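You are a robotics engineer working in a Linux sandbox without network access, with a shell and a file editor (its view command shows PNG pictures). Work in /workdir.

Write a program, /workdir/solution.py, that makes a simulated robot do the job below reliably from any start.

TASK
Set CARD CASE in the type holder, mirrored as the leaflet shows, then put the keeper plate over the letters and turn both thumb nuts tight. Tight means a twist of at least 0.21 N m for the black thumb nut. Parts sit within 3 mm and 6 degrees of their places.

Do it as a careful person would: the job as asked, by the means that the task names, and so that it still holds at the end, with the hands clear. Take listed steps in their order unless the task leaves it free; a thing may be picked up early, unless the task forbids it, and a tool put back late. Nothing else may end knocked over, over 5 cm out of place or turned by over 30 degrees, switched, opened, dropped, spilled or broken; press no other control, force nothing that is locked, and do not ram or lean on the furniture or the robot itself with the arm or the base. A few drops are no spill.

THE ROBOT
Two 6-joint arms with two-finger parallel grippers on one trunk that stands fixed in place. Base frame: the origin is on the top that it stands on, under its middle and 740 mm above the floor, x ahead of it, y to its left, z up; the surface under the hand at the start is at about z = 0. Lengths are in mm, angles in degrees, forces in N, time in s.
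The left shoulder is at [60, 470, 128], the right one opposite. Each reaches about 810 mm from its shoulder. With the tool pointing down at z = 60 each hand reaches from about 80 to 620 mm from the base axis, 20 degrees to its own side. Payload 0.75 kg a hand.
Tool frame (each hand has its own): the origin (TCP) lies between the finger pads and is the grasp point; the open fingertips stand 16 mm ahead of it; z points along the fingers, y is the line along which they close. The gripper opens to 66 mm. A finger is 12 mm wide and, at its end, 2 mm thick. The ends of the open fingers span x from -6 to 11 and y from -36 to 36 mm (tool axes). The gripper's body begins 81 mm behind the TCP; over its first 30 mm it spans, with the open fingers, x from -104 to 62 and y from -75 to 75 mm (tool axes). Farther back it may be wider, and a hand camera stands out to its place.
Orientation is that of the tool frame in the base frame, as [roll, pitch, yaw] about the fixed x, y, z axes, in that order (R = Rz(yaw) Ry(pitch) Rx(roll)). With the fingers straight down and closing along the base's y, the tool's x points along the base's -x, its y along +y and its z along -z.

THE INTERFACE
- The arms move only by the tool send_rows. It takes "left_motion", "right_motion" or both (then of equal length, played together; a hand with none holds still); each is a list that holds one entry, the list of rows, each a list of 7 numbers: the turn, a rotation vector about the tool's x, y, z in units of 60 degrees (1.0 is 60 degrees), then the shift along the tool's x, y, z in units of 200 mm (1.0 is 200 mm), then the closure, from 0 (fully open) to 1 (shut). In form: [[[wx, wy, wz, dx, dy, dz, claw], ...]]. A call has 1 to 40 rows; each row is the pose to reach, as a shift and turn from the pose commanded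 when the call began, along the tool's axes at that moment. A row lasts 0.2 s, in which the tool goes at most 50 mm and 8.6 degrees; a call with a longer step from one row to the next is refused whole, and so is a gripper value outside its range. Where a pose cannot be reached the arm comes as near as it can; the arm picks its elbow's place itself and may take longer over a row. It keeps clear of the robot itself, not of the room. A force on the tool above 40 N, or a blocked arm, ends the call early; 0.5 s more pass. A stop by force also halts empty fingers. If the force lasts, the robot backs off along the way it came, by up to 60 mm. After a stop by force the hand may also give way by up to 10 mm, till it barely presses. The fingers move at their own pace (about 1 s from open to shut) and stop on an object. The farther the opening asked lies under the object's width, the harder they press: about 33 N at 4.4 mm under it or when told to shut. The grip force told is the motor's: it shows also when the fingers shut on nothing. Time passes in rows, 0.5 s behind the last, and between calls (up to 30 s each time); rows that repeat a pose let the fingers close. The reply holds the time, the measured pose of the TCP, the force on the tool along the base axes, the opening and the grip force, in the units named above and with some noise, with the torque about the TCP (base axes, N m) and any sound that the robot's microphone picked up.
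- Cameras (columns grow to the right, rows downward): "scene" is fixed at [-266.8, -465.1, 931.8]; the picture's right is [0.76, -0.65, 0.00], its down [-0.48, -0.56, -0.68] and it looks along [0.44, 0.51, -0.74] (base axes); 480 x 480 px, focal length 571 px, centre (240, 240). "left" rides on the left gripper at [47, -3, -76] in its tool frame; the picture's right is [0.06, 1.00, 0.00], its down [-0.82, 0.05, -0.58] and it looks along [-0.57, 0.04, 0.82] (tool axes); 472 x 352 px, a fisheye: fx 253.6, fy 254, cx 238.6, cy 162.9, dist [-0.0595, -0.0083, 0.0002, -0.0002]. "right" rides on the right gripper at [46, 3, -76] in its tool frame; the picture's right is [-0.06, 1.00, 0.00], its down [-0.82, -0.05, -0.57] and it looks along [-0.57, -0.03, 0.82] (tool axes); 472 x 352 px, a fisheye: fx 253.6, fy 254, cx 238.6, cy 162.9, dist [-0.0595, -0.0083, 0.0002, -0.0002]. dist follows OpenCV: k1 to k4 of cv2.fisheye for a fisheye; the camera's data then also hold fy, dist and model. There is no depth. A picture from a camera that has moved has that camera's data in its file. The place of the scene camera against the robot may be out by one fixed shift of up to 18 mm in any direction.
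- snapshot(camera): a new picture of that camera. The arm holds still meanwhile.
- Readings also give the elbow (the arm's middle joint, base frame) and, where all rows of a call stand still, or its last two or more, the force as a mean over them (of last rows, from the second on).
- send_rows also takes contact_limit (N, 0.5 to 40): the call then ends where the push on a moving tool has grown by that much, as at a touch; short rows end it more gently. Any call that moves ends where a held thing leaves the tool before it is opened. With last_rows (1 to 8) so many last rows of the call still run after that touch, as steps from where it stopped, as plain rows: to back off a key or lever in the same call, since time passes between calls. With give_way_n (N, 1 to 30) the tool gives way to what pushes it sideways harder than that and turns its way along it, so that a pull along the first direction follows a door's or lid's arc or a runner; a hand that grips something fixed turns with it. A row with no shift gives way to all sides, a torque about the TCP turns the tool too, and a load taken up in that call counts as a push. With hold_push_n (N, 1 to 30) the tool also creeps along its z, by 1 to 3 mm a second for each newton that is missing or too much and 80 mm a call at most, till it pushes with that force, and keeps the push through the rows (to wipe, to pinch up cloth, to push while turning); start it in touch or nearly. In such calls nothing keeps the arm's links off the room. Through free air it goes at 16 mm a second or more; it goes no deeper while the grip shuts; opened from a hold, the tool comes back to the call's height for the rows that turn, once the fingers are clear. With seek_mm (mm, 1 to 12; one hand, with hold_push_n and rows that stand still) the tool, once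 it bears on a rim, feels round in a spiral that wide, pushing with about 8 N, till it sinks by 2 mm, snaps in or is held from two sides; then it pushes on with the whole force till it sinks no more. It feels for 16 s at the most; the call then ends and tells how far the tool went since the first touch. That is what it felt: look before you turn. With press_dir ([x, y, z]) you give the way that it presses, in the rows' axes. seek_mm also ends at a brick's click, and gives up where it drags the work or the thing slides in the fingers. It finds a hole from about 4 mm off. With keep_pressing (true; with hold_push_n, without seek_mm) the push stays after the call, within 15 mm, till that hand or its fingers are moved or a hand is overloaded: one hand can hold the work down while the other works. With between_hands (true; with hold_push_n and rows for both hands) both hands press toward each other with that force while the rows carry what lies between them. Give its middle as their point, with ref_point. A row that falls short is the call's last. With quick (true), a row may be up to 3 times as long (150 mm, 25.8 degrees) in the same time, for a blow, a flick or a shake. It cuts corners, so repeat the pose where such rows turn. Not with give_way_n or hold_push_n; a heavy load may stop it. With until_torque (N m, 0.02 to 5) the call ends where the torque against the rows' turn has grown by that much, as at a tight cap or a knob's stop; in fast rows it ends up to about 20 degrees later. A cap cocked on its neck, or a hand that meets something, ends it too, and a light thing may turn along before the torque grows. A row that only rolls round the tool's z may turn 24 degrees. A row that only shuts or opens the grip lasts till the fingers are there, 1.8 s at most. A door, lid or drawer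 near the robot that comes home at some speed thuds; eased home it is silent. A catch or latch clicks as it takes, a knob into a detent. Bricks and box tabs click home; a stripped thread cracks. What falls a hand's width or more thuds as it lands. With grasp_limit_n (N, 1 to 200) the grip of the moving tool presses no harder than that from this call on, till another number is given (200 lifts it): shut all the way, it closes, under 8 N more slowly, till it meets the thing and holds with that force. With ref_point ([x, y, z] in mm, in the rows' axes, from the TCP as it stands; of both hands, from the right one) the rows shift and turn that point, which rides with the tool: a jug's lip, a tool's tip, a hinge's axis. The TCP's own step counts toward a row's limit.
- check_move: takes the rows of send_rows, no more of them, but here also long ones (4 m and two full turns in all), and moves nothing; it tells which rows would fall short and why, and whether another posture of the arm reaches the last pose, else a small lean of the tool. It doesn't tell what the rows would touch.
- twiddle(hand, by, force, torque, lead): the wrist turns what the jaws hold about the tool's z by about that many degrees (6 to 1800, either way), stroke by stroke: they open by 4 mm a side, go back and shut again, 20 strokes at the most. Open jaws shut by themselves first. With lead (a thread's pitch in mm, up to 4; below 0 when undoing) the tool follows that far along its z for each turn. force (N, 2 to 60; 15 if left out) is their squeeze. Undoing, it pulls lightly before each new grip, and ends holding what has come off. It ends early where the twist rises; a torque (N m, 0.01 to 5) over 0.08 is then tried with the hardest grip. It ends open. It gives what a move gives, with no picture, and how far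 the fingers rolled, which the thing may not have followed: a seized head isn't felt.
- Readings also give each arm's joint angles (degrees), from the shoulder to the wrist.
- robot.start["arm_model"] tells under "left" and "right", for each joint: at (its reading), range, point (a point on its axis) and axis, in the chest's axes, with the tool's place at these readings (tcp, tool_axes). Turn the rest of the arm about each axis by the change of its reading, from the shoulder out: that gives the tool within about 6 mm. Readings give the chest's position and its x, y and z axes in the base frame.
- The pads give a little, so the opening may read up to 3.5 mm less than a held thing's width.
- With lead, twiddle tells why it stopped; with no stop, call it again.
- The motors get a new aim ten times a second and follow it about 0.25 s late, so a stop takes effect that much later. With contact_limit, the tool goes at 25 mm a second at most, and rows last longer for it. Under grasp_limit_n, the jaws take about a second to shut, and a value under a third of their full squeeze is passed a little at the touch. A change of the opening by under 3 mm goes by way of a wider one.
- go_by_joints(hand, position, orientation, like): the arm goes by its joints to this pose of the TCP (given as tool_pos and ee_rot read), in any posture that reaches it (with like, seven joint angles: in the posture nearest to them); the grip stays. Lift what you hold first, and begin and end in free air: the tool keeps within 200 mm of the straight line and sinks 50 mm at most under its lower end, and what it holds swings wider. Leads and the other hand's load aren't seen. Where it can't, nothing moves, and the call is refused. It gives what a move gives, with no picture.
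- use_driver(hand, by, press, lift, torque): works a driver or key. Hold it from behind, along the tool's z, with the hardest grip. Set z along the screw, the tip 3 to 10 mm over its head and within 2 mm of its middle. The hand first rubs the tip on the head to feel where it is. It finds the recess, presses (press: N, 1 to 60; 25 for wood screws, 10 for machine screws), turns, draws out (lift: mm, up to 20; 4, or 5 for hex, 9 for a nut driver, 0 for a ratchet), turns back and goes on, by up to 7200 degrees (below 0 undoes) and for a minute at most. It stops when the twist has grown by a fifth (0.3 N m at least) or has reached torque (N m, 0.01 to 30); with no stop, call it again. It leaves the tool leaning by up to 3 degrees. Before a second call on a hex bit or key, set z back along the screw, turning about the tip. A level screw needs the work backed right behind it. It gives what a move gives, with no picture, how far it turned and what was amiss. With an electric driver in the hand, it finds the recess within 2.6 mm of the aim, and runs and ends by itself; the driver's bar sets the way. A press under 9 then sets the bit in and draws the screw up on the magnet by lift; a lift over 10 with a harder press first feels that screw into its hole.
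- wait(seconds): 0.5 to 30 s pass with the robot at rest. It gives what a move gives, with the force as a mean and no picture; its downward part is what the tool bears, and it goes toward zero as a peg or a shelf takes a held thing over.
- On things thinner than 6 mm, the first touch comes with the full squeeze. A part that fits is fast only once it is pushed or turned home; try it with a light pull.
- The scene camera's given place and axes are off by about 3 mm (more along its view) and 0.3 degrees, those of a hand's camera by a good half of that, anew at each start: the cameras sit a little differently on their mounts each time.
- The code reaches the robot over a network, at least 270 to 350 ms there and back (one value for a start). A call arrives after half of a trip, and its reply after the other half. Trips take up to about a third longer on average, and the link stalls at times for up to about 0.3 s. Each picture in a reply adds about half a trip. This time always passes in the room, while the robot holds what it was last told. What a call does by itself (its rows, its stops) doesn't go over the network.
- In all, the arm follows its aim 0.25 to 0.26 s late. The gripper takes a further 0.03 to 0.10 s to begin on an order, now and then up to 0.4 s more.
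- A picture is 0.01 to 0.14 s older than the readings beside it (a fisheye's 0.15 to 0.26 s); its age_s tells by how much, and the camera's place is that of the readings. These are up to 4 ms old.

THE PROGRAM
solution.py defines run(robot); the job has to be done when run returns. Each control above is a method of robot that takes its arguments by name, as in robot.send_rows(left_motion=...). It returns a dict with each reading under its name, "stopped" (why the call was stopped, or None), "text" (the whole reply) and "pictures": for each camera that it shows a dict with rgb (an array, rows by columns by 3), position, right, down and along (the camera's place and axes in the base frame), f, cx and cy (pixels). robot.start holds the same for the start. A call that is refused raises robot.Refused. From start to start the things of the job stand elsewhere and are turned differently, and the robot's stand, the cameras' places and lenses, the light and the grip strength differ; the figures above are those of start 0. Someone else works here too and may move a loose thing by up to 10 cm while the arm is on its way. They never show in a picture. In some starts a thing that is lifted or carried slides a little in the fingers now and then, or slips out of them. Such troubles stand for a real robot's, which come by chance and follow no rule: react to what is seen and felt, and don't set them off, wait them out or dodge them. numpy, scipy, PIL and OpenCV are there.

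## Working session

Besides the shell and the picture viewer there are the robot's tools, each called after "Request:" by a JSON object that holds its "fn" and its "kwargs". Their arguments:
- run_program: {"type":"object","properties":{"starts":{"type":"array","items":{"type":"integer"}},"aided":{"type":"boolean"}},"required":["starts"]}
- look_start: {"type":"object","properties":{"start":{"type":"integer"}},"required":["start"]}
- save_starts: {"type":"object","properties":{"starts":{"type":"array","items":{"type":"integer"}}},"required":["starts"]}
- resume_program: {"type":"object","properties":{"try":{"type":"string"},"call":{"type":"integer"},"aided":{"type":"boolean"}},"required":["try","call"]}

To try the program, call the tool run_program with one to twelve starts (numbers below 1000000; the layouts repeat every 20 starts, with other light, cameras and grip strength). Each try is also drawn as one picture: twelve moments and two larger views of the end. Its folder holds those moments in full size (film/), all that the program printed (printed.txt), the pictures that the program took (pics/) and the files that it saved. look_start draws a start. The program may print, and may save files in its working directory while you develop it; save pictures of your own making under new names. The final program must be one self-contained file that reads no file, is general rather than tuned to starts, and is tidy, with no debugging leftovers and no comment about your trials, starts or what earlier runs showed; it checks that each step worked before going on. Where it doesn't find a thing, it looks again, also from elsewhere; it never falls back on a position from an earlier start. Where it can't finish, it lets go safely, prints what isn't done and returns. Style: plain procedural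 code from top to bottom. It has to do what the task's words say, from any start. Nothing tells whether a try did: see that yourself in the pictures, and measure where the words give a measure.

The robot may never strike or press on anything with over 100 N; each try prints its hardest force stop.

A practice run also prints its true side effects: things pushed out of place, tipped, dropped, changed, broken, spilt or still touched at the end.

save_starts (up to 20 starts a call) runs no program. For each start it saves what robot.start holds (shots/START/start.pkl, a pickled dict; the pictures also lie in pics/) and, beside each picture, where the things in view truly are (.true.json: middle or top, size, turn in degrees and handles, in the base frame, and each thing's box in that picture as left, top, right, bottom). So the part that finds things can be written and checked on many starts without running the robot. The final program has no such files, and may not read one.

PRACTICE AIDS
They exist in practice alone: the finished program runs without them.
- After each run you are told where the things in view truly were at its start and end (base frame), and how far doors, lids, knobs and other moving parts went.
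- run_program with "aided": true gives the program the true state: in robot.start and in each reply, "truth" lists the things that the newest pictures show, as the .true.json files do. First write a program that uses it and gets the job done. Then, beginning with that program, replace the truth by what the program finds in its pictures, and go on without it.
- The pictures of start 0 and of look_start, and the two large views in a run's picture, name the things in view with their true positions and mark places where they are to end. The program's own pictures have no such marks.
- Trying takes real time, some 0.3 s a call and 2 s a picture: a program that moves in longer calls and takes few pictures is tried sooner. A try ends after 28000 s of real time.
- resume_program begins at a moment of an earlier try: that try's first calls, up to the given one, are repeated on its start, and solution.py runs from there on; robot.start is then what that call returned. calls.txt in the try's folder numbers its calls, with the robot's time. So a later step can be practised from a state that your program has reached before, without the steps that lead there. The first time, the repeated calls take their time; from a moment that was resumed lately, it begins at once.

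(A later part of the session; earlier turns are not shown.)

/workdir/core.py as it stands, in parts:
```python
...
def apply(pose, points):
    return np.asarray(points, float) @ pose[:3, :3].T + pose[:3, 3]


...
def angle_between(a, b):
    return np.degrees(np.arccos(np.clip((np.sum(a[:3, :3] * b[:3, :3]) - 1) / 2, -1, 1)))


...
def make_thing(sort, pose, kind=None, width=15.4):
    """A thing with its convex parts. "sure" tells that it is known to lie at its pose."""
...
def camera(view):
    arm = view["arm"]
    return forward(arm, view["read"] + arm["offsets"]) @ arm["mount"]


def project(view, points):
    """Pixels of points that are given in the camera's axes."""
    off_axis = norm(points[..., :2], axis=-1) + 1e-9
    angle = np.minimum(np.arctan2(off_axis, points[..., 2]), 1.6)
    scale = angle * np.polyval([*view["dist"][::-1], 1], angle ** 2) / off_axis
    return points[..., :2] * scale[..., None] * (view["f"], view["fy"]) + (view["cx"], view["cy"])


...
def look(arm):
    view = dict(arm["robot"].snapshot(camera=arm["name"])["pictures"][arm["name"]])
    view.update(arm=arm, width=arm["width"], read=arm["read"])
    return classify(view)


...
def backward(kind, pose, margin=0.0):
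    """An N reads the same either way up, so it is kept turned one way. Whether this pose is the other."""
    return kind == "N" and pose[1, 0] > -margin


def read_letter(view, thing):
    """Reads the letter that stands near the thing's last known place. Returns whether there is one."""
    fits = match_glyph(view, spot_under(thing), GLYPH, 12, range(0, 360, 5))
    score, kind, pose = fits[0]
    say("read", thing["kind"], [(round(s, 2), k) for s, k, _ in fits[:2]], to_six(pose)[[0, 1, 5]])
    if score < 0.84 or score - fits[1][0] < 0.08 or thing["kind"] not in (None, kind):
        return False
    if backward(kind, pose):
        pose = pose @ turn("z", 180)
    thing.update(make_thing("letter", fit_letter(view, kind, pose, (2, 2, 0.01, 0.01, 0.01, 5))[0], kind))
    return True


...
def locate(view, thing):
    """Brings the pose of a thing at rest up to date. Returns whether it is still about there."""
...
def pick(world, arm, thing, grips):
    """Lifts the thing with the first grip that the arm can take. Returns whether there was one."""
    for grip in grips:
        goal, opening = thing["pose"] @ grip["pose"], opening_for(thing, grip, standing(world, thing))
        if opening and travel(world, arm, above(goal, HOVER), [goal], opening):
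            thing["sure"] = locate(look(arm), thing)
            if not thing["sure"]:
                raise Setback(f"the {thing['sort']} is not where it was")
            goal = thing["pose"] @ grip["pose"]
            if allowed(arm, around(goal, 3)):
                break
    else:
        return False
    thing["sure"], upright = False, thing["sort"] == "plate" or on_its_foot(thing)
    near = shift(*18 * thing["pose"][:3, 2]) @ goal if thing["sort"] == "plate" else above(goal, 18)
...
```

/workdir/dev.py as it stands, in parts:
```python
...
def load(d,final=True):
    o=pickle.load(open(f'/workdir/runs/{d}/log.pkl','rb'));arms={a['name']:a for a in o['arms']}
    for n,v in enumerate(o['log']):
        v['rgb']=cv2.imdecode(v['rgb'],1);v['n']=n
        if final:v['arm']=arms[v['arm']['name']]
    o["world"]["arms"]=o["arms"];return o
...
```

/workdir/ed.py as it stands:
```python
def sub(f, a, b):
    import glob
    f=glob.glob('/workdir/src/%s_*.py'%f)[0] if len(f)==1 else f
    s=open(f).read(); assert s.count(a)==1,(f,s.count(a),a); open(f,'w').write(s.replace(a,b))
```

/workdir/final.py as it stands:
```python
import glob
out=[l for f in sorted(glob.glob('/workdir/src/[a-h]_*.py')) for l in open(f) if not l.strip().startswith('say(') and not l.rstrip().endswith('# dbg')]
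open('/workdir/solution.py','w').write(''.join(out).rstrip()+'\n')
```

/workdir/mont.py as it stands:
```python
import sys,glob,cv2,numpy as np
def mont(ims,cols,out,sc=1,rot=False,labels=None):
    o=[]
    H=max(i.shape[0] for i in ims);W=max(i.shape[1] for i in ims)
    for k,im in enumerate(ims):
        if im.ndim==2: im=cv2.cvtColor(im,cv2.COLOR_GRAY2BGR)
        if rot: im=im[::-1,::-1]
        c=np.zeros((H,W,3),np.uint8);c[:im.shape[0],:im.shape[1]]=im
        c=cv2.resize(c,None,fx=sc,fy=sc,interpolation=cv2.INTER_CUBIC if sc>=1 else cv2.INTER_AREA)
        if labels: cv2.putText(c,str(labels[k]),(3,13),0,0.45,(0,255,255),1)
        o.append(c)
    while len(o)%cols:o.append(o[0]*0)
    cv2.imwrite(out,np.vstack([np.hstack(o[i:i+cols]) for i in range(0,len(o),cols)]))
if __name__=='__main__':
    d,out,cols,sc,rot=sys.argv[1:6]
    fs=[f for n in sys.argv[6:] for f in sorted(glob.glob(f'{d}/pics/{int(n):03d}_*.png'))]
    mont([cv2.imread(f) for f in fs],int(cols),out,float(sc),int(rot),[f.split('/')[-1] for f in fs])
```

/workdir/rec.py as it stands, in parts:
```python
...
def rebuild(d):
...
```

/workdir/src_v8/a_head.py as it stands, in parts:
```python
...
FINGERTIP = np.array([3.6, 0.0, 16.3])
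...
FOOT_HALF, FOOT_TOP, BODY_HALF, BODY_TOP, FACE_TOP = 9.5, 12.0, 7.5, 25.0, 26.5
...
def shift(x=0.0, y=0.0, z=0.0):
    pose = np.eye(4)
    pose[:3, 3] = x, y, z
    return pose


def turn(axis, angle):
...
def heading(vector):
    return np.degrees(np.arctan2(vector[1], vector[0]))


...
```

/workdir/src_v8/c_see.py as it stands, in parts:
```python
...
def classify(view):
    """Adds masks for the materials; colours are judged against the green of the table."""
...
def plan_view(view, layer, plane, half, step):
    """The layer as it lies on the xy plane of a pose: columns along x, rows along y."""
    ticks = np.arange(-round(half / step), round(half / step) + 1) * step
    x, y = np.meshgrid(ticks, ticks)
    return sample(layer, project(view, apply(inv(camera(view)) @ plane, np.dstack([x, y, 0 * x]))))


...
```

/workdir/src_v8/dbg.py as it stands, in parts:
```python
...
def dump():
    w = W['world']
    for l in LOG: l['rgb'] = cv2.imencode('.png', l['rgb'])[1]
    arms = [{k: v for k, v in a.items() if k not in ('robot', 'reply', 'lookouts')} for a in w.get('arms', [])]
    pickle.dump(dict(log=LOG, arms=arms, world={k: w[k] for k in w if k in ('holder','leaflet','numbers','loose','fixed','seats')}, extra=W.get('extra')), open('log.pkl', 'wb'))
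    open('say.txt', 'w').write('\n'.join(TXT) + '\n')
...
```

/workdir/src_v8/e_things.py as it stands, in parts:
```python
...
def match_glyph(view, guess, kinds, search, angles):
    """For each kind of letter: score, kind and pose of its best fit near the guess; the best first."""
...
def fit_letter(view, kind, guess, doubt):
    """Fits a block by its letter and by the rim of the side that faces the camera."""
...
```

View /workdir/cmp.png

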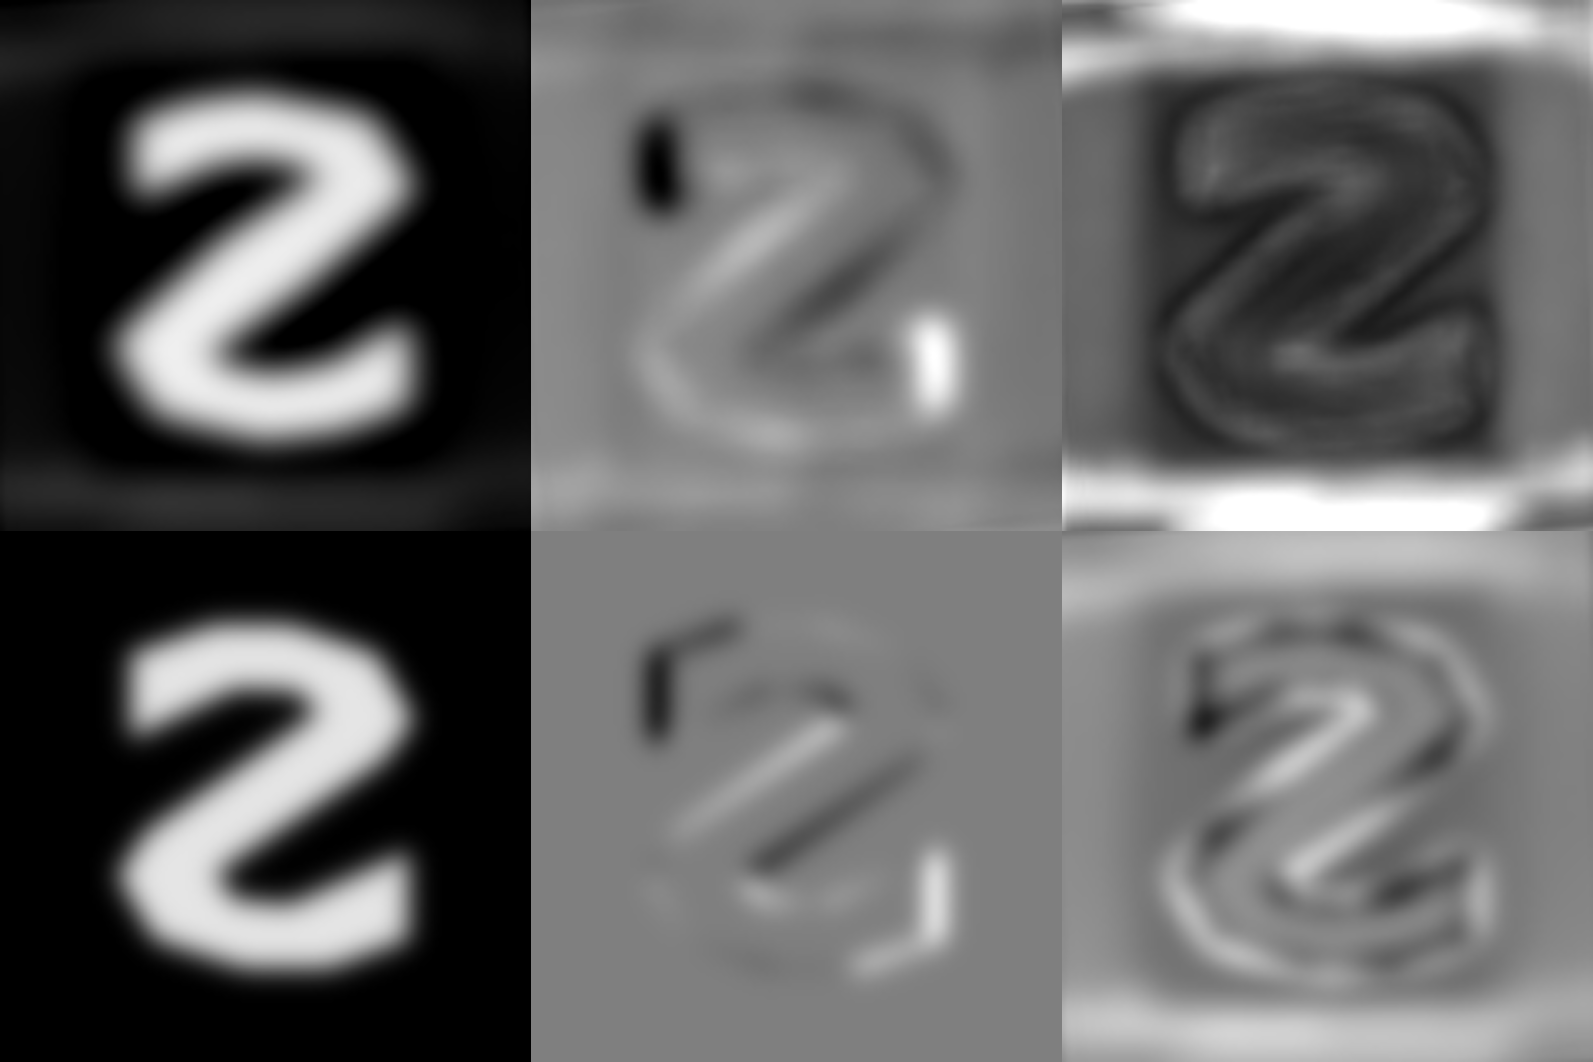

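```bash
cd /workdir && cat > s4.py <<'E'
from dev import *
R=pickle.load(open('sviews.pkl','rb'))
P=[]
for d,n,by,a,b,v,pose in R:
    classify(v)
    for flip in (0,180):
        g=match_glyph(v,pose@turn('z',flip),'S',3,(-3,2,7))[0][2]
        f=fit_letter(v,'S',g,(2,2,.01,.01,.01,5))[0]
        P.append((by,1-flip/90,plan_view(v,v['light'],f@shift(z=FACE_TOP),8,.2)))
pickle.dump(P,open('splans.pkl','wb'))
E
python3 s4.py; cat > s5.py <<'E'
from dev import *
P=pickle.load(open('splans.pkl','rb'));X=np.array([p[2] for p in P]);s=np.array([p[1] for p in P]);by=np.array([p[0] for p in P])
y,x=np.mgrid[-40:41,-40:41]*.2;res=[]
inner=(abs(x)<6.3)&(abs(y)<7)
lo=np.percentile(X[:,inner],10,axis=1)[:,None,None];hi=np.percentile(X[:,inner],90,axis=1)[:,None,None]
for c0,c1 in ((-9,9),(.3,9),(.3,.8),(.4,.8),(.5,.85),(.2,.7)):
  Z=(np.clip((X-lo)/(hi-lo),c0,c1)-c0)/min(1,c1-c0)
  for x0 in (3.1,3.5,3.9,4.3,4.7):
    for x1 in (5.5,5.9,6.3):
      for y0 in (.5,1.5,2.1,2.7,3.1,3.5):
        for y1 in (4.5,4.9,5.5,6.5):
            w=-np.sign(y)*((abs(x)>x0)&(abs(x)<x1)&(abs(y)>y0)&(abs(y)<y1))
            t=(Z*w).sum((1,2))*.04*s
            res.append((t.mean()/t.std(),c0,c1,x0,x1,y0,y1,t.mean(),t.min(),t[by=='peer'].mean()/t[by=='peer'].std(),t[by=='pick'].mean()/t[by=='pick'].std()))
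res=np.array(sorted(res,reverse=True));print(res[:10]);print(res[res[:,1]==-9][:6])
E
python3 s5.py
```

```text
[[ 2.88 -9.    9.    4.7   5.5   2.1   4.9   0.75  0.01  3.06  2.74]
 [ 2.88 -9.    9.    4.7   5.5   2.1   4.5   0.65  0.04  3.02  2.76]
 [ 2.85  0.2   0.7   4.3   5.5   2.7   4.5   1.15 -0.15  3.01  2.72]
 [ 2.85  0.2   0.7   4.3   5.5   2.1   4.5   1.33 -0.12  3.09  2.66]
 [ 2.84  0.2   0.7   4.3   5.5   2.1   4.9   1.56 -0.17  3.09  2.65]
 [ 2.83  0.2   0.7   4.7   5.5   2.7   4.9   1.01  0.04  2.82  2.86]
 [ 2.83  0.2   0.7   4.7   5.5   2.7   4.5   0.86  0.06  2.8   2.86]
 [ 2.83  0.2   0.7   4.3   5.9   2.7   4.5   1.24 -0.13  2.91  2.76]
 [ 2.83 -9.    9.    4.7   5.5   2.7   4.5   0.54  0.02  2.9   2.77]
 [ 2.82 -9.    9.    4.7   5.5   1.5   4.9   0.78  0.02  2.99  2.68]]
[[ 2.88 -9.    9.    4.7   5.5   2.1   4.9   0.75  0.01  3.06  2.74]
 [ 2.88 -9.    9.    4.7   5.5   2.1   4.5   0.65  0.04  3.02  2.76]
 [ 2.83 -9.    9.    4.7   5.5   2.7   4.5   0.54  0.02  2.9   2.77]
 [ 2.82 -9.    9.    4.7   5.5   1.5   4.9   0.78  0.02  2.99  2.68]
 [ 2.81 -9.    9.    4.7   5.5   2.1   5.5   0.85 -0.08  3.    2.66]
 [ 2.8  -9.    9.    4.7   5.5   1.5   5.5   0.89 -0.06  3.    2.65]]
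```

```bash
cd /workdir && cat > s6.py <<'E'
from dev import *
P=pickle.load(open('splans.pkl','rb'));X=np.array([p[2] for p in P]);s=np.array([p[1] for p in P]);by=np.array([p[0] for p in P])
y,x=np.mgrid[-40:41,-40:41]*.2;res=[]
for blur in (0.1,1.5,3):
 for extra in (0,1,2):
  for bx,byy in ((6.3,7),(6.3,5.3),(5.9,5.3)):
   for y0,y1 in ((2,5.6),(2.6,5.0)):
    inner=(abs(x)<bx)&(abs(y)<byy);t=[]
    for p in X:
        p=cv2.GaussianBlur(p,(0,0),blur);E,O=p+p[::-1,::-1],p-p[::-1,::-1];gy,gx=np.gradient(E,.2)
        ends=(x*y<0)&(abs(x)>3.9)&(abs(y)>y0)&(abs(y)<y1)
        c=[-gx*ends,gx,gy]
        if extra>0: c+=[x*E,y*E]
        if extra>1: c+=[gx*E,gy*E]
        t.append(np.linalg.lstsq(np.array([k[inner] for k in c]).T,O[inner],rcond=None)[0][0])
    t=np.array(t)*s
    res.append((t.mean()/t.std(),blur,extra,bx,byy,y0,t.mean(),t.min(),t[by=='peer'].mean()/t[by=='peer'].std(),t[by=='pick'].mean()/t[by=='pick'].std()))
res=np.array(sorted(res,reverse=True));print(res[:10]);print(res[res[:,2]==0][:6])
E
python3 s6.py
```

```text
[[3.85 1.5  1.   6.3  5.3  2.   0.35 0.11 4.46 3.44]
 [3.82 1.5  2.   6.3  5.3  2.   0.35 0.11 4.29 3.48]
 [3.8  0.1  1.   6.3  5.3  2.   0.35 0.1  4.59 3.32]
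 [3.8  1.5  1.   5.9  5.3  2.   0.36 0.11 4.36 3.42]
 [3.8  1.5  1.   6.3  7.   2.   0.34 0.09 4.5  3.36]
 [3.79 0.1  2.   6.3  5.3  2.   0.35 0.1  4.44 3.37]
 [3.79 1.5  2.   6.3  7.   2.   0.34 0.09 4.4  3.39]
 [3.79 0.1  1.   5.9  5.3  2.   0.35 0.1  4.51 3.34]
 [3.78 1.5  2.   5.9  5.3  2.   0.36 0.11 4.22 3.46]
 [3.78 0.1  2.   5.9  5.3  2.   0.35 0.11 4.38 3.37]]
[[ 2.73  0.1   0.    5.9   5.3   2.6   0.35 -0.04  3.17  2.47]
 [ 2.73  0.1   0.    5.9   5.3   2.    0.36 -0.03  3.21  2.43]
 [ 2.7   0.1   0.    6.3   5.3   2.    0.36 -0.03  3.23  2.4 ]
 [ 2.7   0.1   0.    6.3   5.3   2.6   0.35 -0.04  3.18  2.43]
 [ 2.67  1.5   0.    5.9   5.3   2.6   0.36 -0.07  3.05  2.43]
 [ 2.65  1.5   0.    5.9   5.3   2.    0.37 -0.07  3.07  2.4 ]]
```

```bash
cd /workdir && python3 - <<'E'
from ed import sub
sub('e','''def read_letter(view, thing):''','''def on_its_head(view, pose):
    """Whether an S is upside down at this pose: of its two ends, the lower reaches a little farther out."""
    plan = plan_view(view, view["light"], pose @ shift(z=FACE_TOP), 6.2, 0.2)
    even, odd = plan + plan[::-1, ::-1], plan - plan[::-1, ::-1]
    (y, x), (slope_y, slope_x) = np.indices(plan.shape) * 0.2 - 6.2, np.gradient(even)
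    ends = (x * y < 0) & (abs(x) > 3.9) & (abs(y) > 2.1)
    terms = np.reshape([slope_x * ends, slope_x, slope_y, x * even, y * even], (5, -1))
    W["s"] = np.linalg.lstsq(terms.T, odd.ravel(), rcond=None)[0][0] * 0.2  # dbg
    return np.linalg.lstsq(terms.T, odd.ravel(), rcond=None)[0][0] > 0


def read_letter(view, thing):''')
sub('e','''    if backward(kind, pose):
        pose = pose @ turn("z", 180)
    thing.update(make_thing("letter", fit_letter(view, kind, pose, (2, 2, 0.01, 0.01, 0.01, 5))[0], kind))
''','''    pose = fit_letter(view, kind, pose, (2, 2, 0.01, 0.01, 0.01, 5))[0]
    if backward(kind, pose) or (kind == "S" and on_its_head(view, pose)):
        pose = pose @ turn("z", 180)
    thing.update(make_thing("letter", pose, kind))
''')
sub('f','''            thing["sure"] = locate(look(arm), thing)
''','''            thing["sure"] = locate(look(arm), thing) and angle_between(goal, thing["pose"] @ grip["pose"]) < 45
''')
E
cat src/[a-h]_*.py > core.py; cat > s7.py <<'E'
from rec import *
from multiprocessing import Pool
core.say=lambda *a:None; core.W={}
YAW=pickle.load(open('syaw.pkl','rb'))
def one(d):
    d=d.split('/')[1]; w,V=rebuild(d); c,yaw=YAW[int(d.split('start')[1])%20]; out=[]
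    for n,v in enumerate(V):
        p=apply(inv(camera(v)),(c[0],c[1],13))
        if norm(p)>200 or norm(project(v,p)-(238,110))>80: continue
        classify(v); sc,_,g=match_glyph(v,shift(c[0],c[1],0)@turn('z',yaw),'S',25,range(-10,11,5))[0]
        t=make_thing('letter',g)
        if sc>.84 and read_letter(v,t) and t['kind']=='S':
            ok=angle_between(t['pose'],g)<30; old=angle_between(match_glyph(v,g,'S',12,range(0,360,5))[0][2],g)<30
            out.append(f"{abs(core.W['s'])*(1 if ok else -1):.2f}{'' if old else '(old wrong)'}")
    return d,out
if __name__=='__main__':
    for r in Pool(4).map(one,sorted(glob.glob('runs/035_*')+glob.glob('runs/032_*'))): print(*r)
E
python3 s7.py
```

```text
032_start104561 ['0.25', '0.34']
032_start1182 ['0.36', '0.48', '0.28']
032_start127343 ['0.44', '0.30']
032_start13654 ['0.36', '0.22']
032_start148885 ['0.36', '0.38', '0.32']
032_start15929 ['0.24', '0.45']
032_start163372 ['0.38', '0.37']
032_start5016 ['0.34', '0.30', '0.31', '0.46']
032_start61717 ['0.33', '0.24']
032_start7218 ['0.32', '0.39']
032_start83919 ['0.28', '0.32']
032_start9040 ['0.21', '0.45']
035_start200000 ['0.29', '0.23(old wrong)']
035_start210141 ['0.31', '0.44', '0.28']
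035_start220282 ['0.42', '0.29', '0.43']
035_start230423 ['0.32', '0.27']
035_start240564 ['0.32', '0.36', '0.34', '0.40']
035_start250706 ['0.30', '0.36']
035_start260847 ['0.34', '0.25', '0.35', '0.20']
035_start270988 ['0.30', '0.27']
035_start281130 ['0.24', '0.24']
035_start291271 ['0.39', '0.49']
035_start301412 ['0.39', '0.31']
035_start311555 ['0.32', '0.22']
```

```bash
cd /workdir && cat > s8.py <<'E'
from rec import *
from multiprocessing import Pool
core.say=lambda *a:None; core.W={}
YAW=pickle.load(open('syaw.pkl','rb'))
def one(d):
    d=d.split('/')[1]; w,V=rebuild(d); c,yaw=YAW[int(d.split('start')[1])%20]; out=[]; r=np.random.default_rng(1)
    for n,v in enumerate(V):
        p=apply(inv(camera(v)),(c[0],c[1],13))
        if norm(p)>200 or norm(project(v,p)-(238,110))>80: continue
        classify(v); sc,_,g=match_glyph(v,shift(c[0],c[1],0)@turn('z',yaw),'S',25,range(-10,11,5))[0]
        t=make_thing('letter',g)
        if sc>.84 and read_letter(v,t) and t['kind']=='S':
            old=new=0
            for k in range(20):
                h=g@shift(*r.uniform(-1,1,2))@turn('z',r.uniform(0,5))
                f=match_glyph(v,h,'S',12,range(0,360,5))[0][2]; old+=angle_between(f,g)>30
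                f=fit_letter(v,'S',f,(2,2,.01,.01,.01,5))[0]; new+=(angle_between(f,g)>30)!=on_its_head(v,f)
            out.append(f"#{n+1} old {old}/new {new};")
    return d,out
if __name__=='__main__':
    for r in Pool(4).map(one,sorted(glob.glob('runs/035_*'))): print(r[0],*r[1])
E
python3 s8.py
```

```text
035_start200000 #31 old 1/new 0; #97 old 1/new 0;
035_start210141 #35 old 4/new 0; #61 old 0/new 0; #62 old 3/new 0;
035_start220282 #37 old 0/new 0; #39 old 0/new 0; #78 old 0/new 0;
035_start230423 #37 old 0/new 0; #62 old 4/new 0;
035_start240564 #41 old 0/new 0; #85 old 0/new 0; #101 old 0/new 0; #102 old 0/new 0;
035_start250706 #29 old 0/new 0; #58 old 2/new 0;
035_start260847 #30 old 0/new 0; #32 old 11/new 0; #80 old 0/new 0; #81 old 1/new 0;
035_start270988 #34 old 4/new 0; #56 old 0/new 0;
035_start281130 #25 old 2/new 0; #81 old 1/new 0;
035_start291271 #34 old 0/new 0; #125 old 0/new 0;
035_start301412 #39 old 0/new 0; #78 old 0/new 0;
035_start311555 #35 old 3/new 0; #81 old 2/new 0;
```

```bash
cd /workdir && cat > s9.py <<'E'
from rec import *
from multiprocessing import Pool
core.say=lambda *a:None; core.W={}
YAW=pickle.load(open('syaw.pkl','rb'))
def one(s):
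    d=f'035_start{s}'; w,V=rebuild(d); c,yaw=YAW[s%20]; out=[f'{d} true start yaw {yaw}']
    for n,v in enumerate(V[24:],25):
        hand=camera(v)@inv(v['arm']['mount']); best=None
        C=camera(v); ray=(C@turn('x',8))[:3,2]; aim=C[:3,3]+ray*(13-C[2,3])/ray[2]
        tip=apply(hand,FINGERTIP)
        for nm,g in (('peer',shift(aim[0],aim[1],0)),('under',shift(tip[0],tip[1],0)),('slot',shift(tip[0],tip[1],6)),('held',shift(tip[0],tip[1],tip[2]-16))):
            if hand[2,3]>200: continue
            sc,k,p=match_glyph(v,g,'S',10,range(0,180,10))[0]
            if best is None or sc>best[0]: best=sc,nm,p
        if best and best[0]>.83:
            classify(v); f=fit_letter(v,'S',best[2],(2,2,.01,.01,.01,5))[0]
            if on_its_head(v,f): f=f@turn('z',180)
            a,b=(match_glyph(v,f,'S',12,[k])[0][0] for k in (0,180))
            out.append(f"  #{n} {v['arm']['name']} {best[1]} {best[0]:.2f} at {f[:3,3].round()} yaw {heading(f[:,0]):.0f} ({abs(core.W['s']):.2f}) hand-letter {heading((inv(f)@hand)[:,0]):.0f} old margin {a-b:.4f}")
    return '\n'.join(out)
if __name__=='__main__':
    for r in Pool(4).map(one,(210141,230423,260847,281130,200000,270988)): print(r)
E
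python3 s9.py
```

```text
035_start210141 true start yaw 18.0
  #35 left under 0.94 at [153. 256.  -0.] yaw 15 (0.31) hand-letter 97 old margin 0.0116
  #61 left under 0.93 at [152. 256.  -0.] yaw 18 (0.44) hand-letter -2 old margin 0.0085
  #62 left under 0.95 at [152. 256.  -0.] yaw 19 (0.29) hand-letter 179 old margin 0.0130
  #63 left held 0.86 at [255.  63.  41.] yaw 93 (0.61) hand-letter -3 old margin 0.0074
  #64 left under 0.96 at [256.  58.   0.] yaw 91 (0.34) hand-letter -1 old margin 0.0085
  #68 left under 0.95 at [256.  59.  -0.] yaw 92 (0.28) hand-letter 24 old margin 0.0085
035_start230423 true start yaw -102.0
  #37 left peer 0.94 at [327. 373.  -0.] yaw -98 (0.32) hand-letter -103 old margin 0.0046
  #62 left under 0.94 at [326. 371.  -0.] yaw -100 (0.27) hand-letter 180 old margin 0.0072
  #64 left under 0.97 at [316.   8.  -0.] yaw 91 (0.50) hand-letter -0 old margin 0.0135
  #67 left slot 0.91 at [316.  11.   6.] yaw 93 (0.34) hand-letter -3 old margin -0.0025
035_start260847 true start yaw 28.0
  #32 left peer 0.93 at [70. 92. -0.] yaw 26 (0.25) hand-letter 65 old margin 0.0005
  #80 left under 0.93 at [69. 92. -0.] yaw 28 (0.35) hand-letter 177 old margin 0.0080
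  #81 left under 0.92 at [69. 92. -0.] yaw 29 (0.20) hand-letter 178 old margin 0.0074
  #83 left under 0.93 at [112. 227.  -0.] yaw -90 (0.26) hand-letter 179 old margin -0.0068
  #85 left under 0.96 at [210.  54.   0.] yaw 89 (0.30) hand-letter -0 old margin 0.0156
  #88 left slot 0.94 at [209.  56.   6.] yaw 92 (0.23) hand-letter -3 old margin 0.0057
  #89 left under 0.95 at [210.  56.   0.] yaw 90 (0.23) hand-letter 21 old margin 0.0131
035_start281130 true start yaw 35.0
  #25 right under 0.92 at [253. -70.  -0.] yaw 33 (0.24) hand-letter -149 old margin 0.0092
  #81 left under 0.94 at [254. -70.  -0.] yaw 36 (0.24) hand-letter 177 old margin 0.0100
  #82 left held 0.83 at [323. 107.  40.] yaw 92 (0.57) hand-letter -3 old margin 0.0038
  #83 left under 0.97 at [323. 101.   0.] yaw 90 (0.23) hand-letter -1 old margin 0.0011
  #86 left slot 0.95 at [323. 103.   6.] yaw 91 (0.34) hand-letter -3 old margin 0.0148
  #87 left under 0.98 at [324. 103.   0.] yaw 92 (0.35) hand-letter 34 old margin 0.0122
  #88 left peer 0.89 at [323. 105.  -0.] yaw 91 (0.28) hand-letter 125 old margin 0.0089
  #90 right slot 0.90 at [323. 104.   6.] yaw 91 (0.28) hand-letter 178 old margin 0.0142
035_start200000 true start yaw -72.0
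  #31 right peer 0.94 at [177. -45.  -0.] yaw -69 (0.29) hand-letter -36 old margin 0.0010
  #97 left under 0.95 at [180. -46.  -0.] yaw -70 (0.23) hand-letter -180 old margin 0.0065
  #98 left held 0.84 at [216. 112.  38.] yaw 91 (0.58) hand-letter -2 old margin -0.0128
  #99 left under 0.97 at [218. 105.   0.] yaw -89 (0.35) hand-letter 178 old margin 0.0123
  #102 left slot 0.94 at [217. 107.   6.] yaw -90 (0.19) hand-letter 180 old margin 0.0202
  #103 left under 0.94 at [218. 106.  -0.] yaw -88 (0.37) hand-letter -158 old margin 0.0136
035_start270988 true start yaw -29.0
  #34 left under 0.93 at [418. 202.  -0.] yaw -28 (0.30) hand-letter 171 old margin 0.0034
  #56 left under 0.94 at [418. 202.  -0.] yaw -28 (0.27) hand-letter -180 old margin 0.0015
  #58 left under 0.95 at [269.  56.  -0.] yaw -89 (0.41) hand-letter 179 old margin 0.0126
  #61 left slot 0.94 at [269.  59.   6.] yaw -87 (0.26) hand-letter 176 old margin 0.0081
  #62 left under 0.95 at [269.  59.  -0.] yaw -88 (0.38) hand-letter -154 old margin 0.0101
```

```bash
cd /workdir && cp -r src src_v9 && python3 final.py && cp solution.py solution_v9.py && python3 -c "import solution" && wc -l solution.py && awk 'length>116' solution.py | wc -l; grep -nE "say\(|dbg|W\[|open\(|pickle|truth|traceback" solution.py; diff solution_v8.py solution.py
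```

```text
1813 solution.py
0
818a819,828
> def on_its_head(view, pose):
>     """Whether an S is upside down at this pose: of its two ends, the lower reaches a little farther out."""
>     plan = plan_view(view, view["light"], pose @ shift(z=FACE_TOP), 6.2, 0.2)
>     even, odd = plan + plan[::-1, ::-1], plan - plan[::-1, ::-1]
>     (y, x), (slope_y, slope_x) = np.indices(plan.shape) * 0.2 - 6.2, np.gradient(even)
>     ends = (x * y < 0) & (abs(x) > 3.9) & (abs(y) > 2.1)
>     terms = np.reshape([slope_x * ends, slope_x, slope_y, x * even, y * even], (5, -1))
>     return np.linalg.lstsq(terms.T, odd.ravel(), rcond=None)[0][0] > 0
> 
> 
825c835,836
<     if backward(kind, pose):
---
>     pose = fit_letter(view, kind, pose, (2, 2, 0.01, 0.01, 0.01, 5))[0]
>     if backward(kind, pose) or (kind == "S" and on_its_head(view, pose)):
827c838
<     thing.update(make_thing("letter", fit_letter(view, kind, pose, (2, 2, 0.01, 0.01, 0.01, 5))[0], kind))
---
>     thing.update(make_thing("letter", pose, kind))
1190c1201
<             thing["sure"] = locate(look(arm), thing)
---
>             thing["sure"] = locate(look(arm), thing) and angle_between(goal, thing["pose"] @ grip["pose"]) < 45
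```

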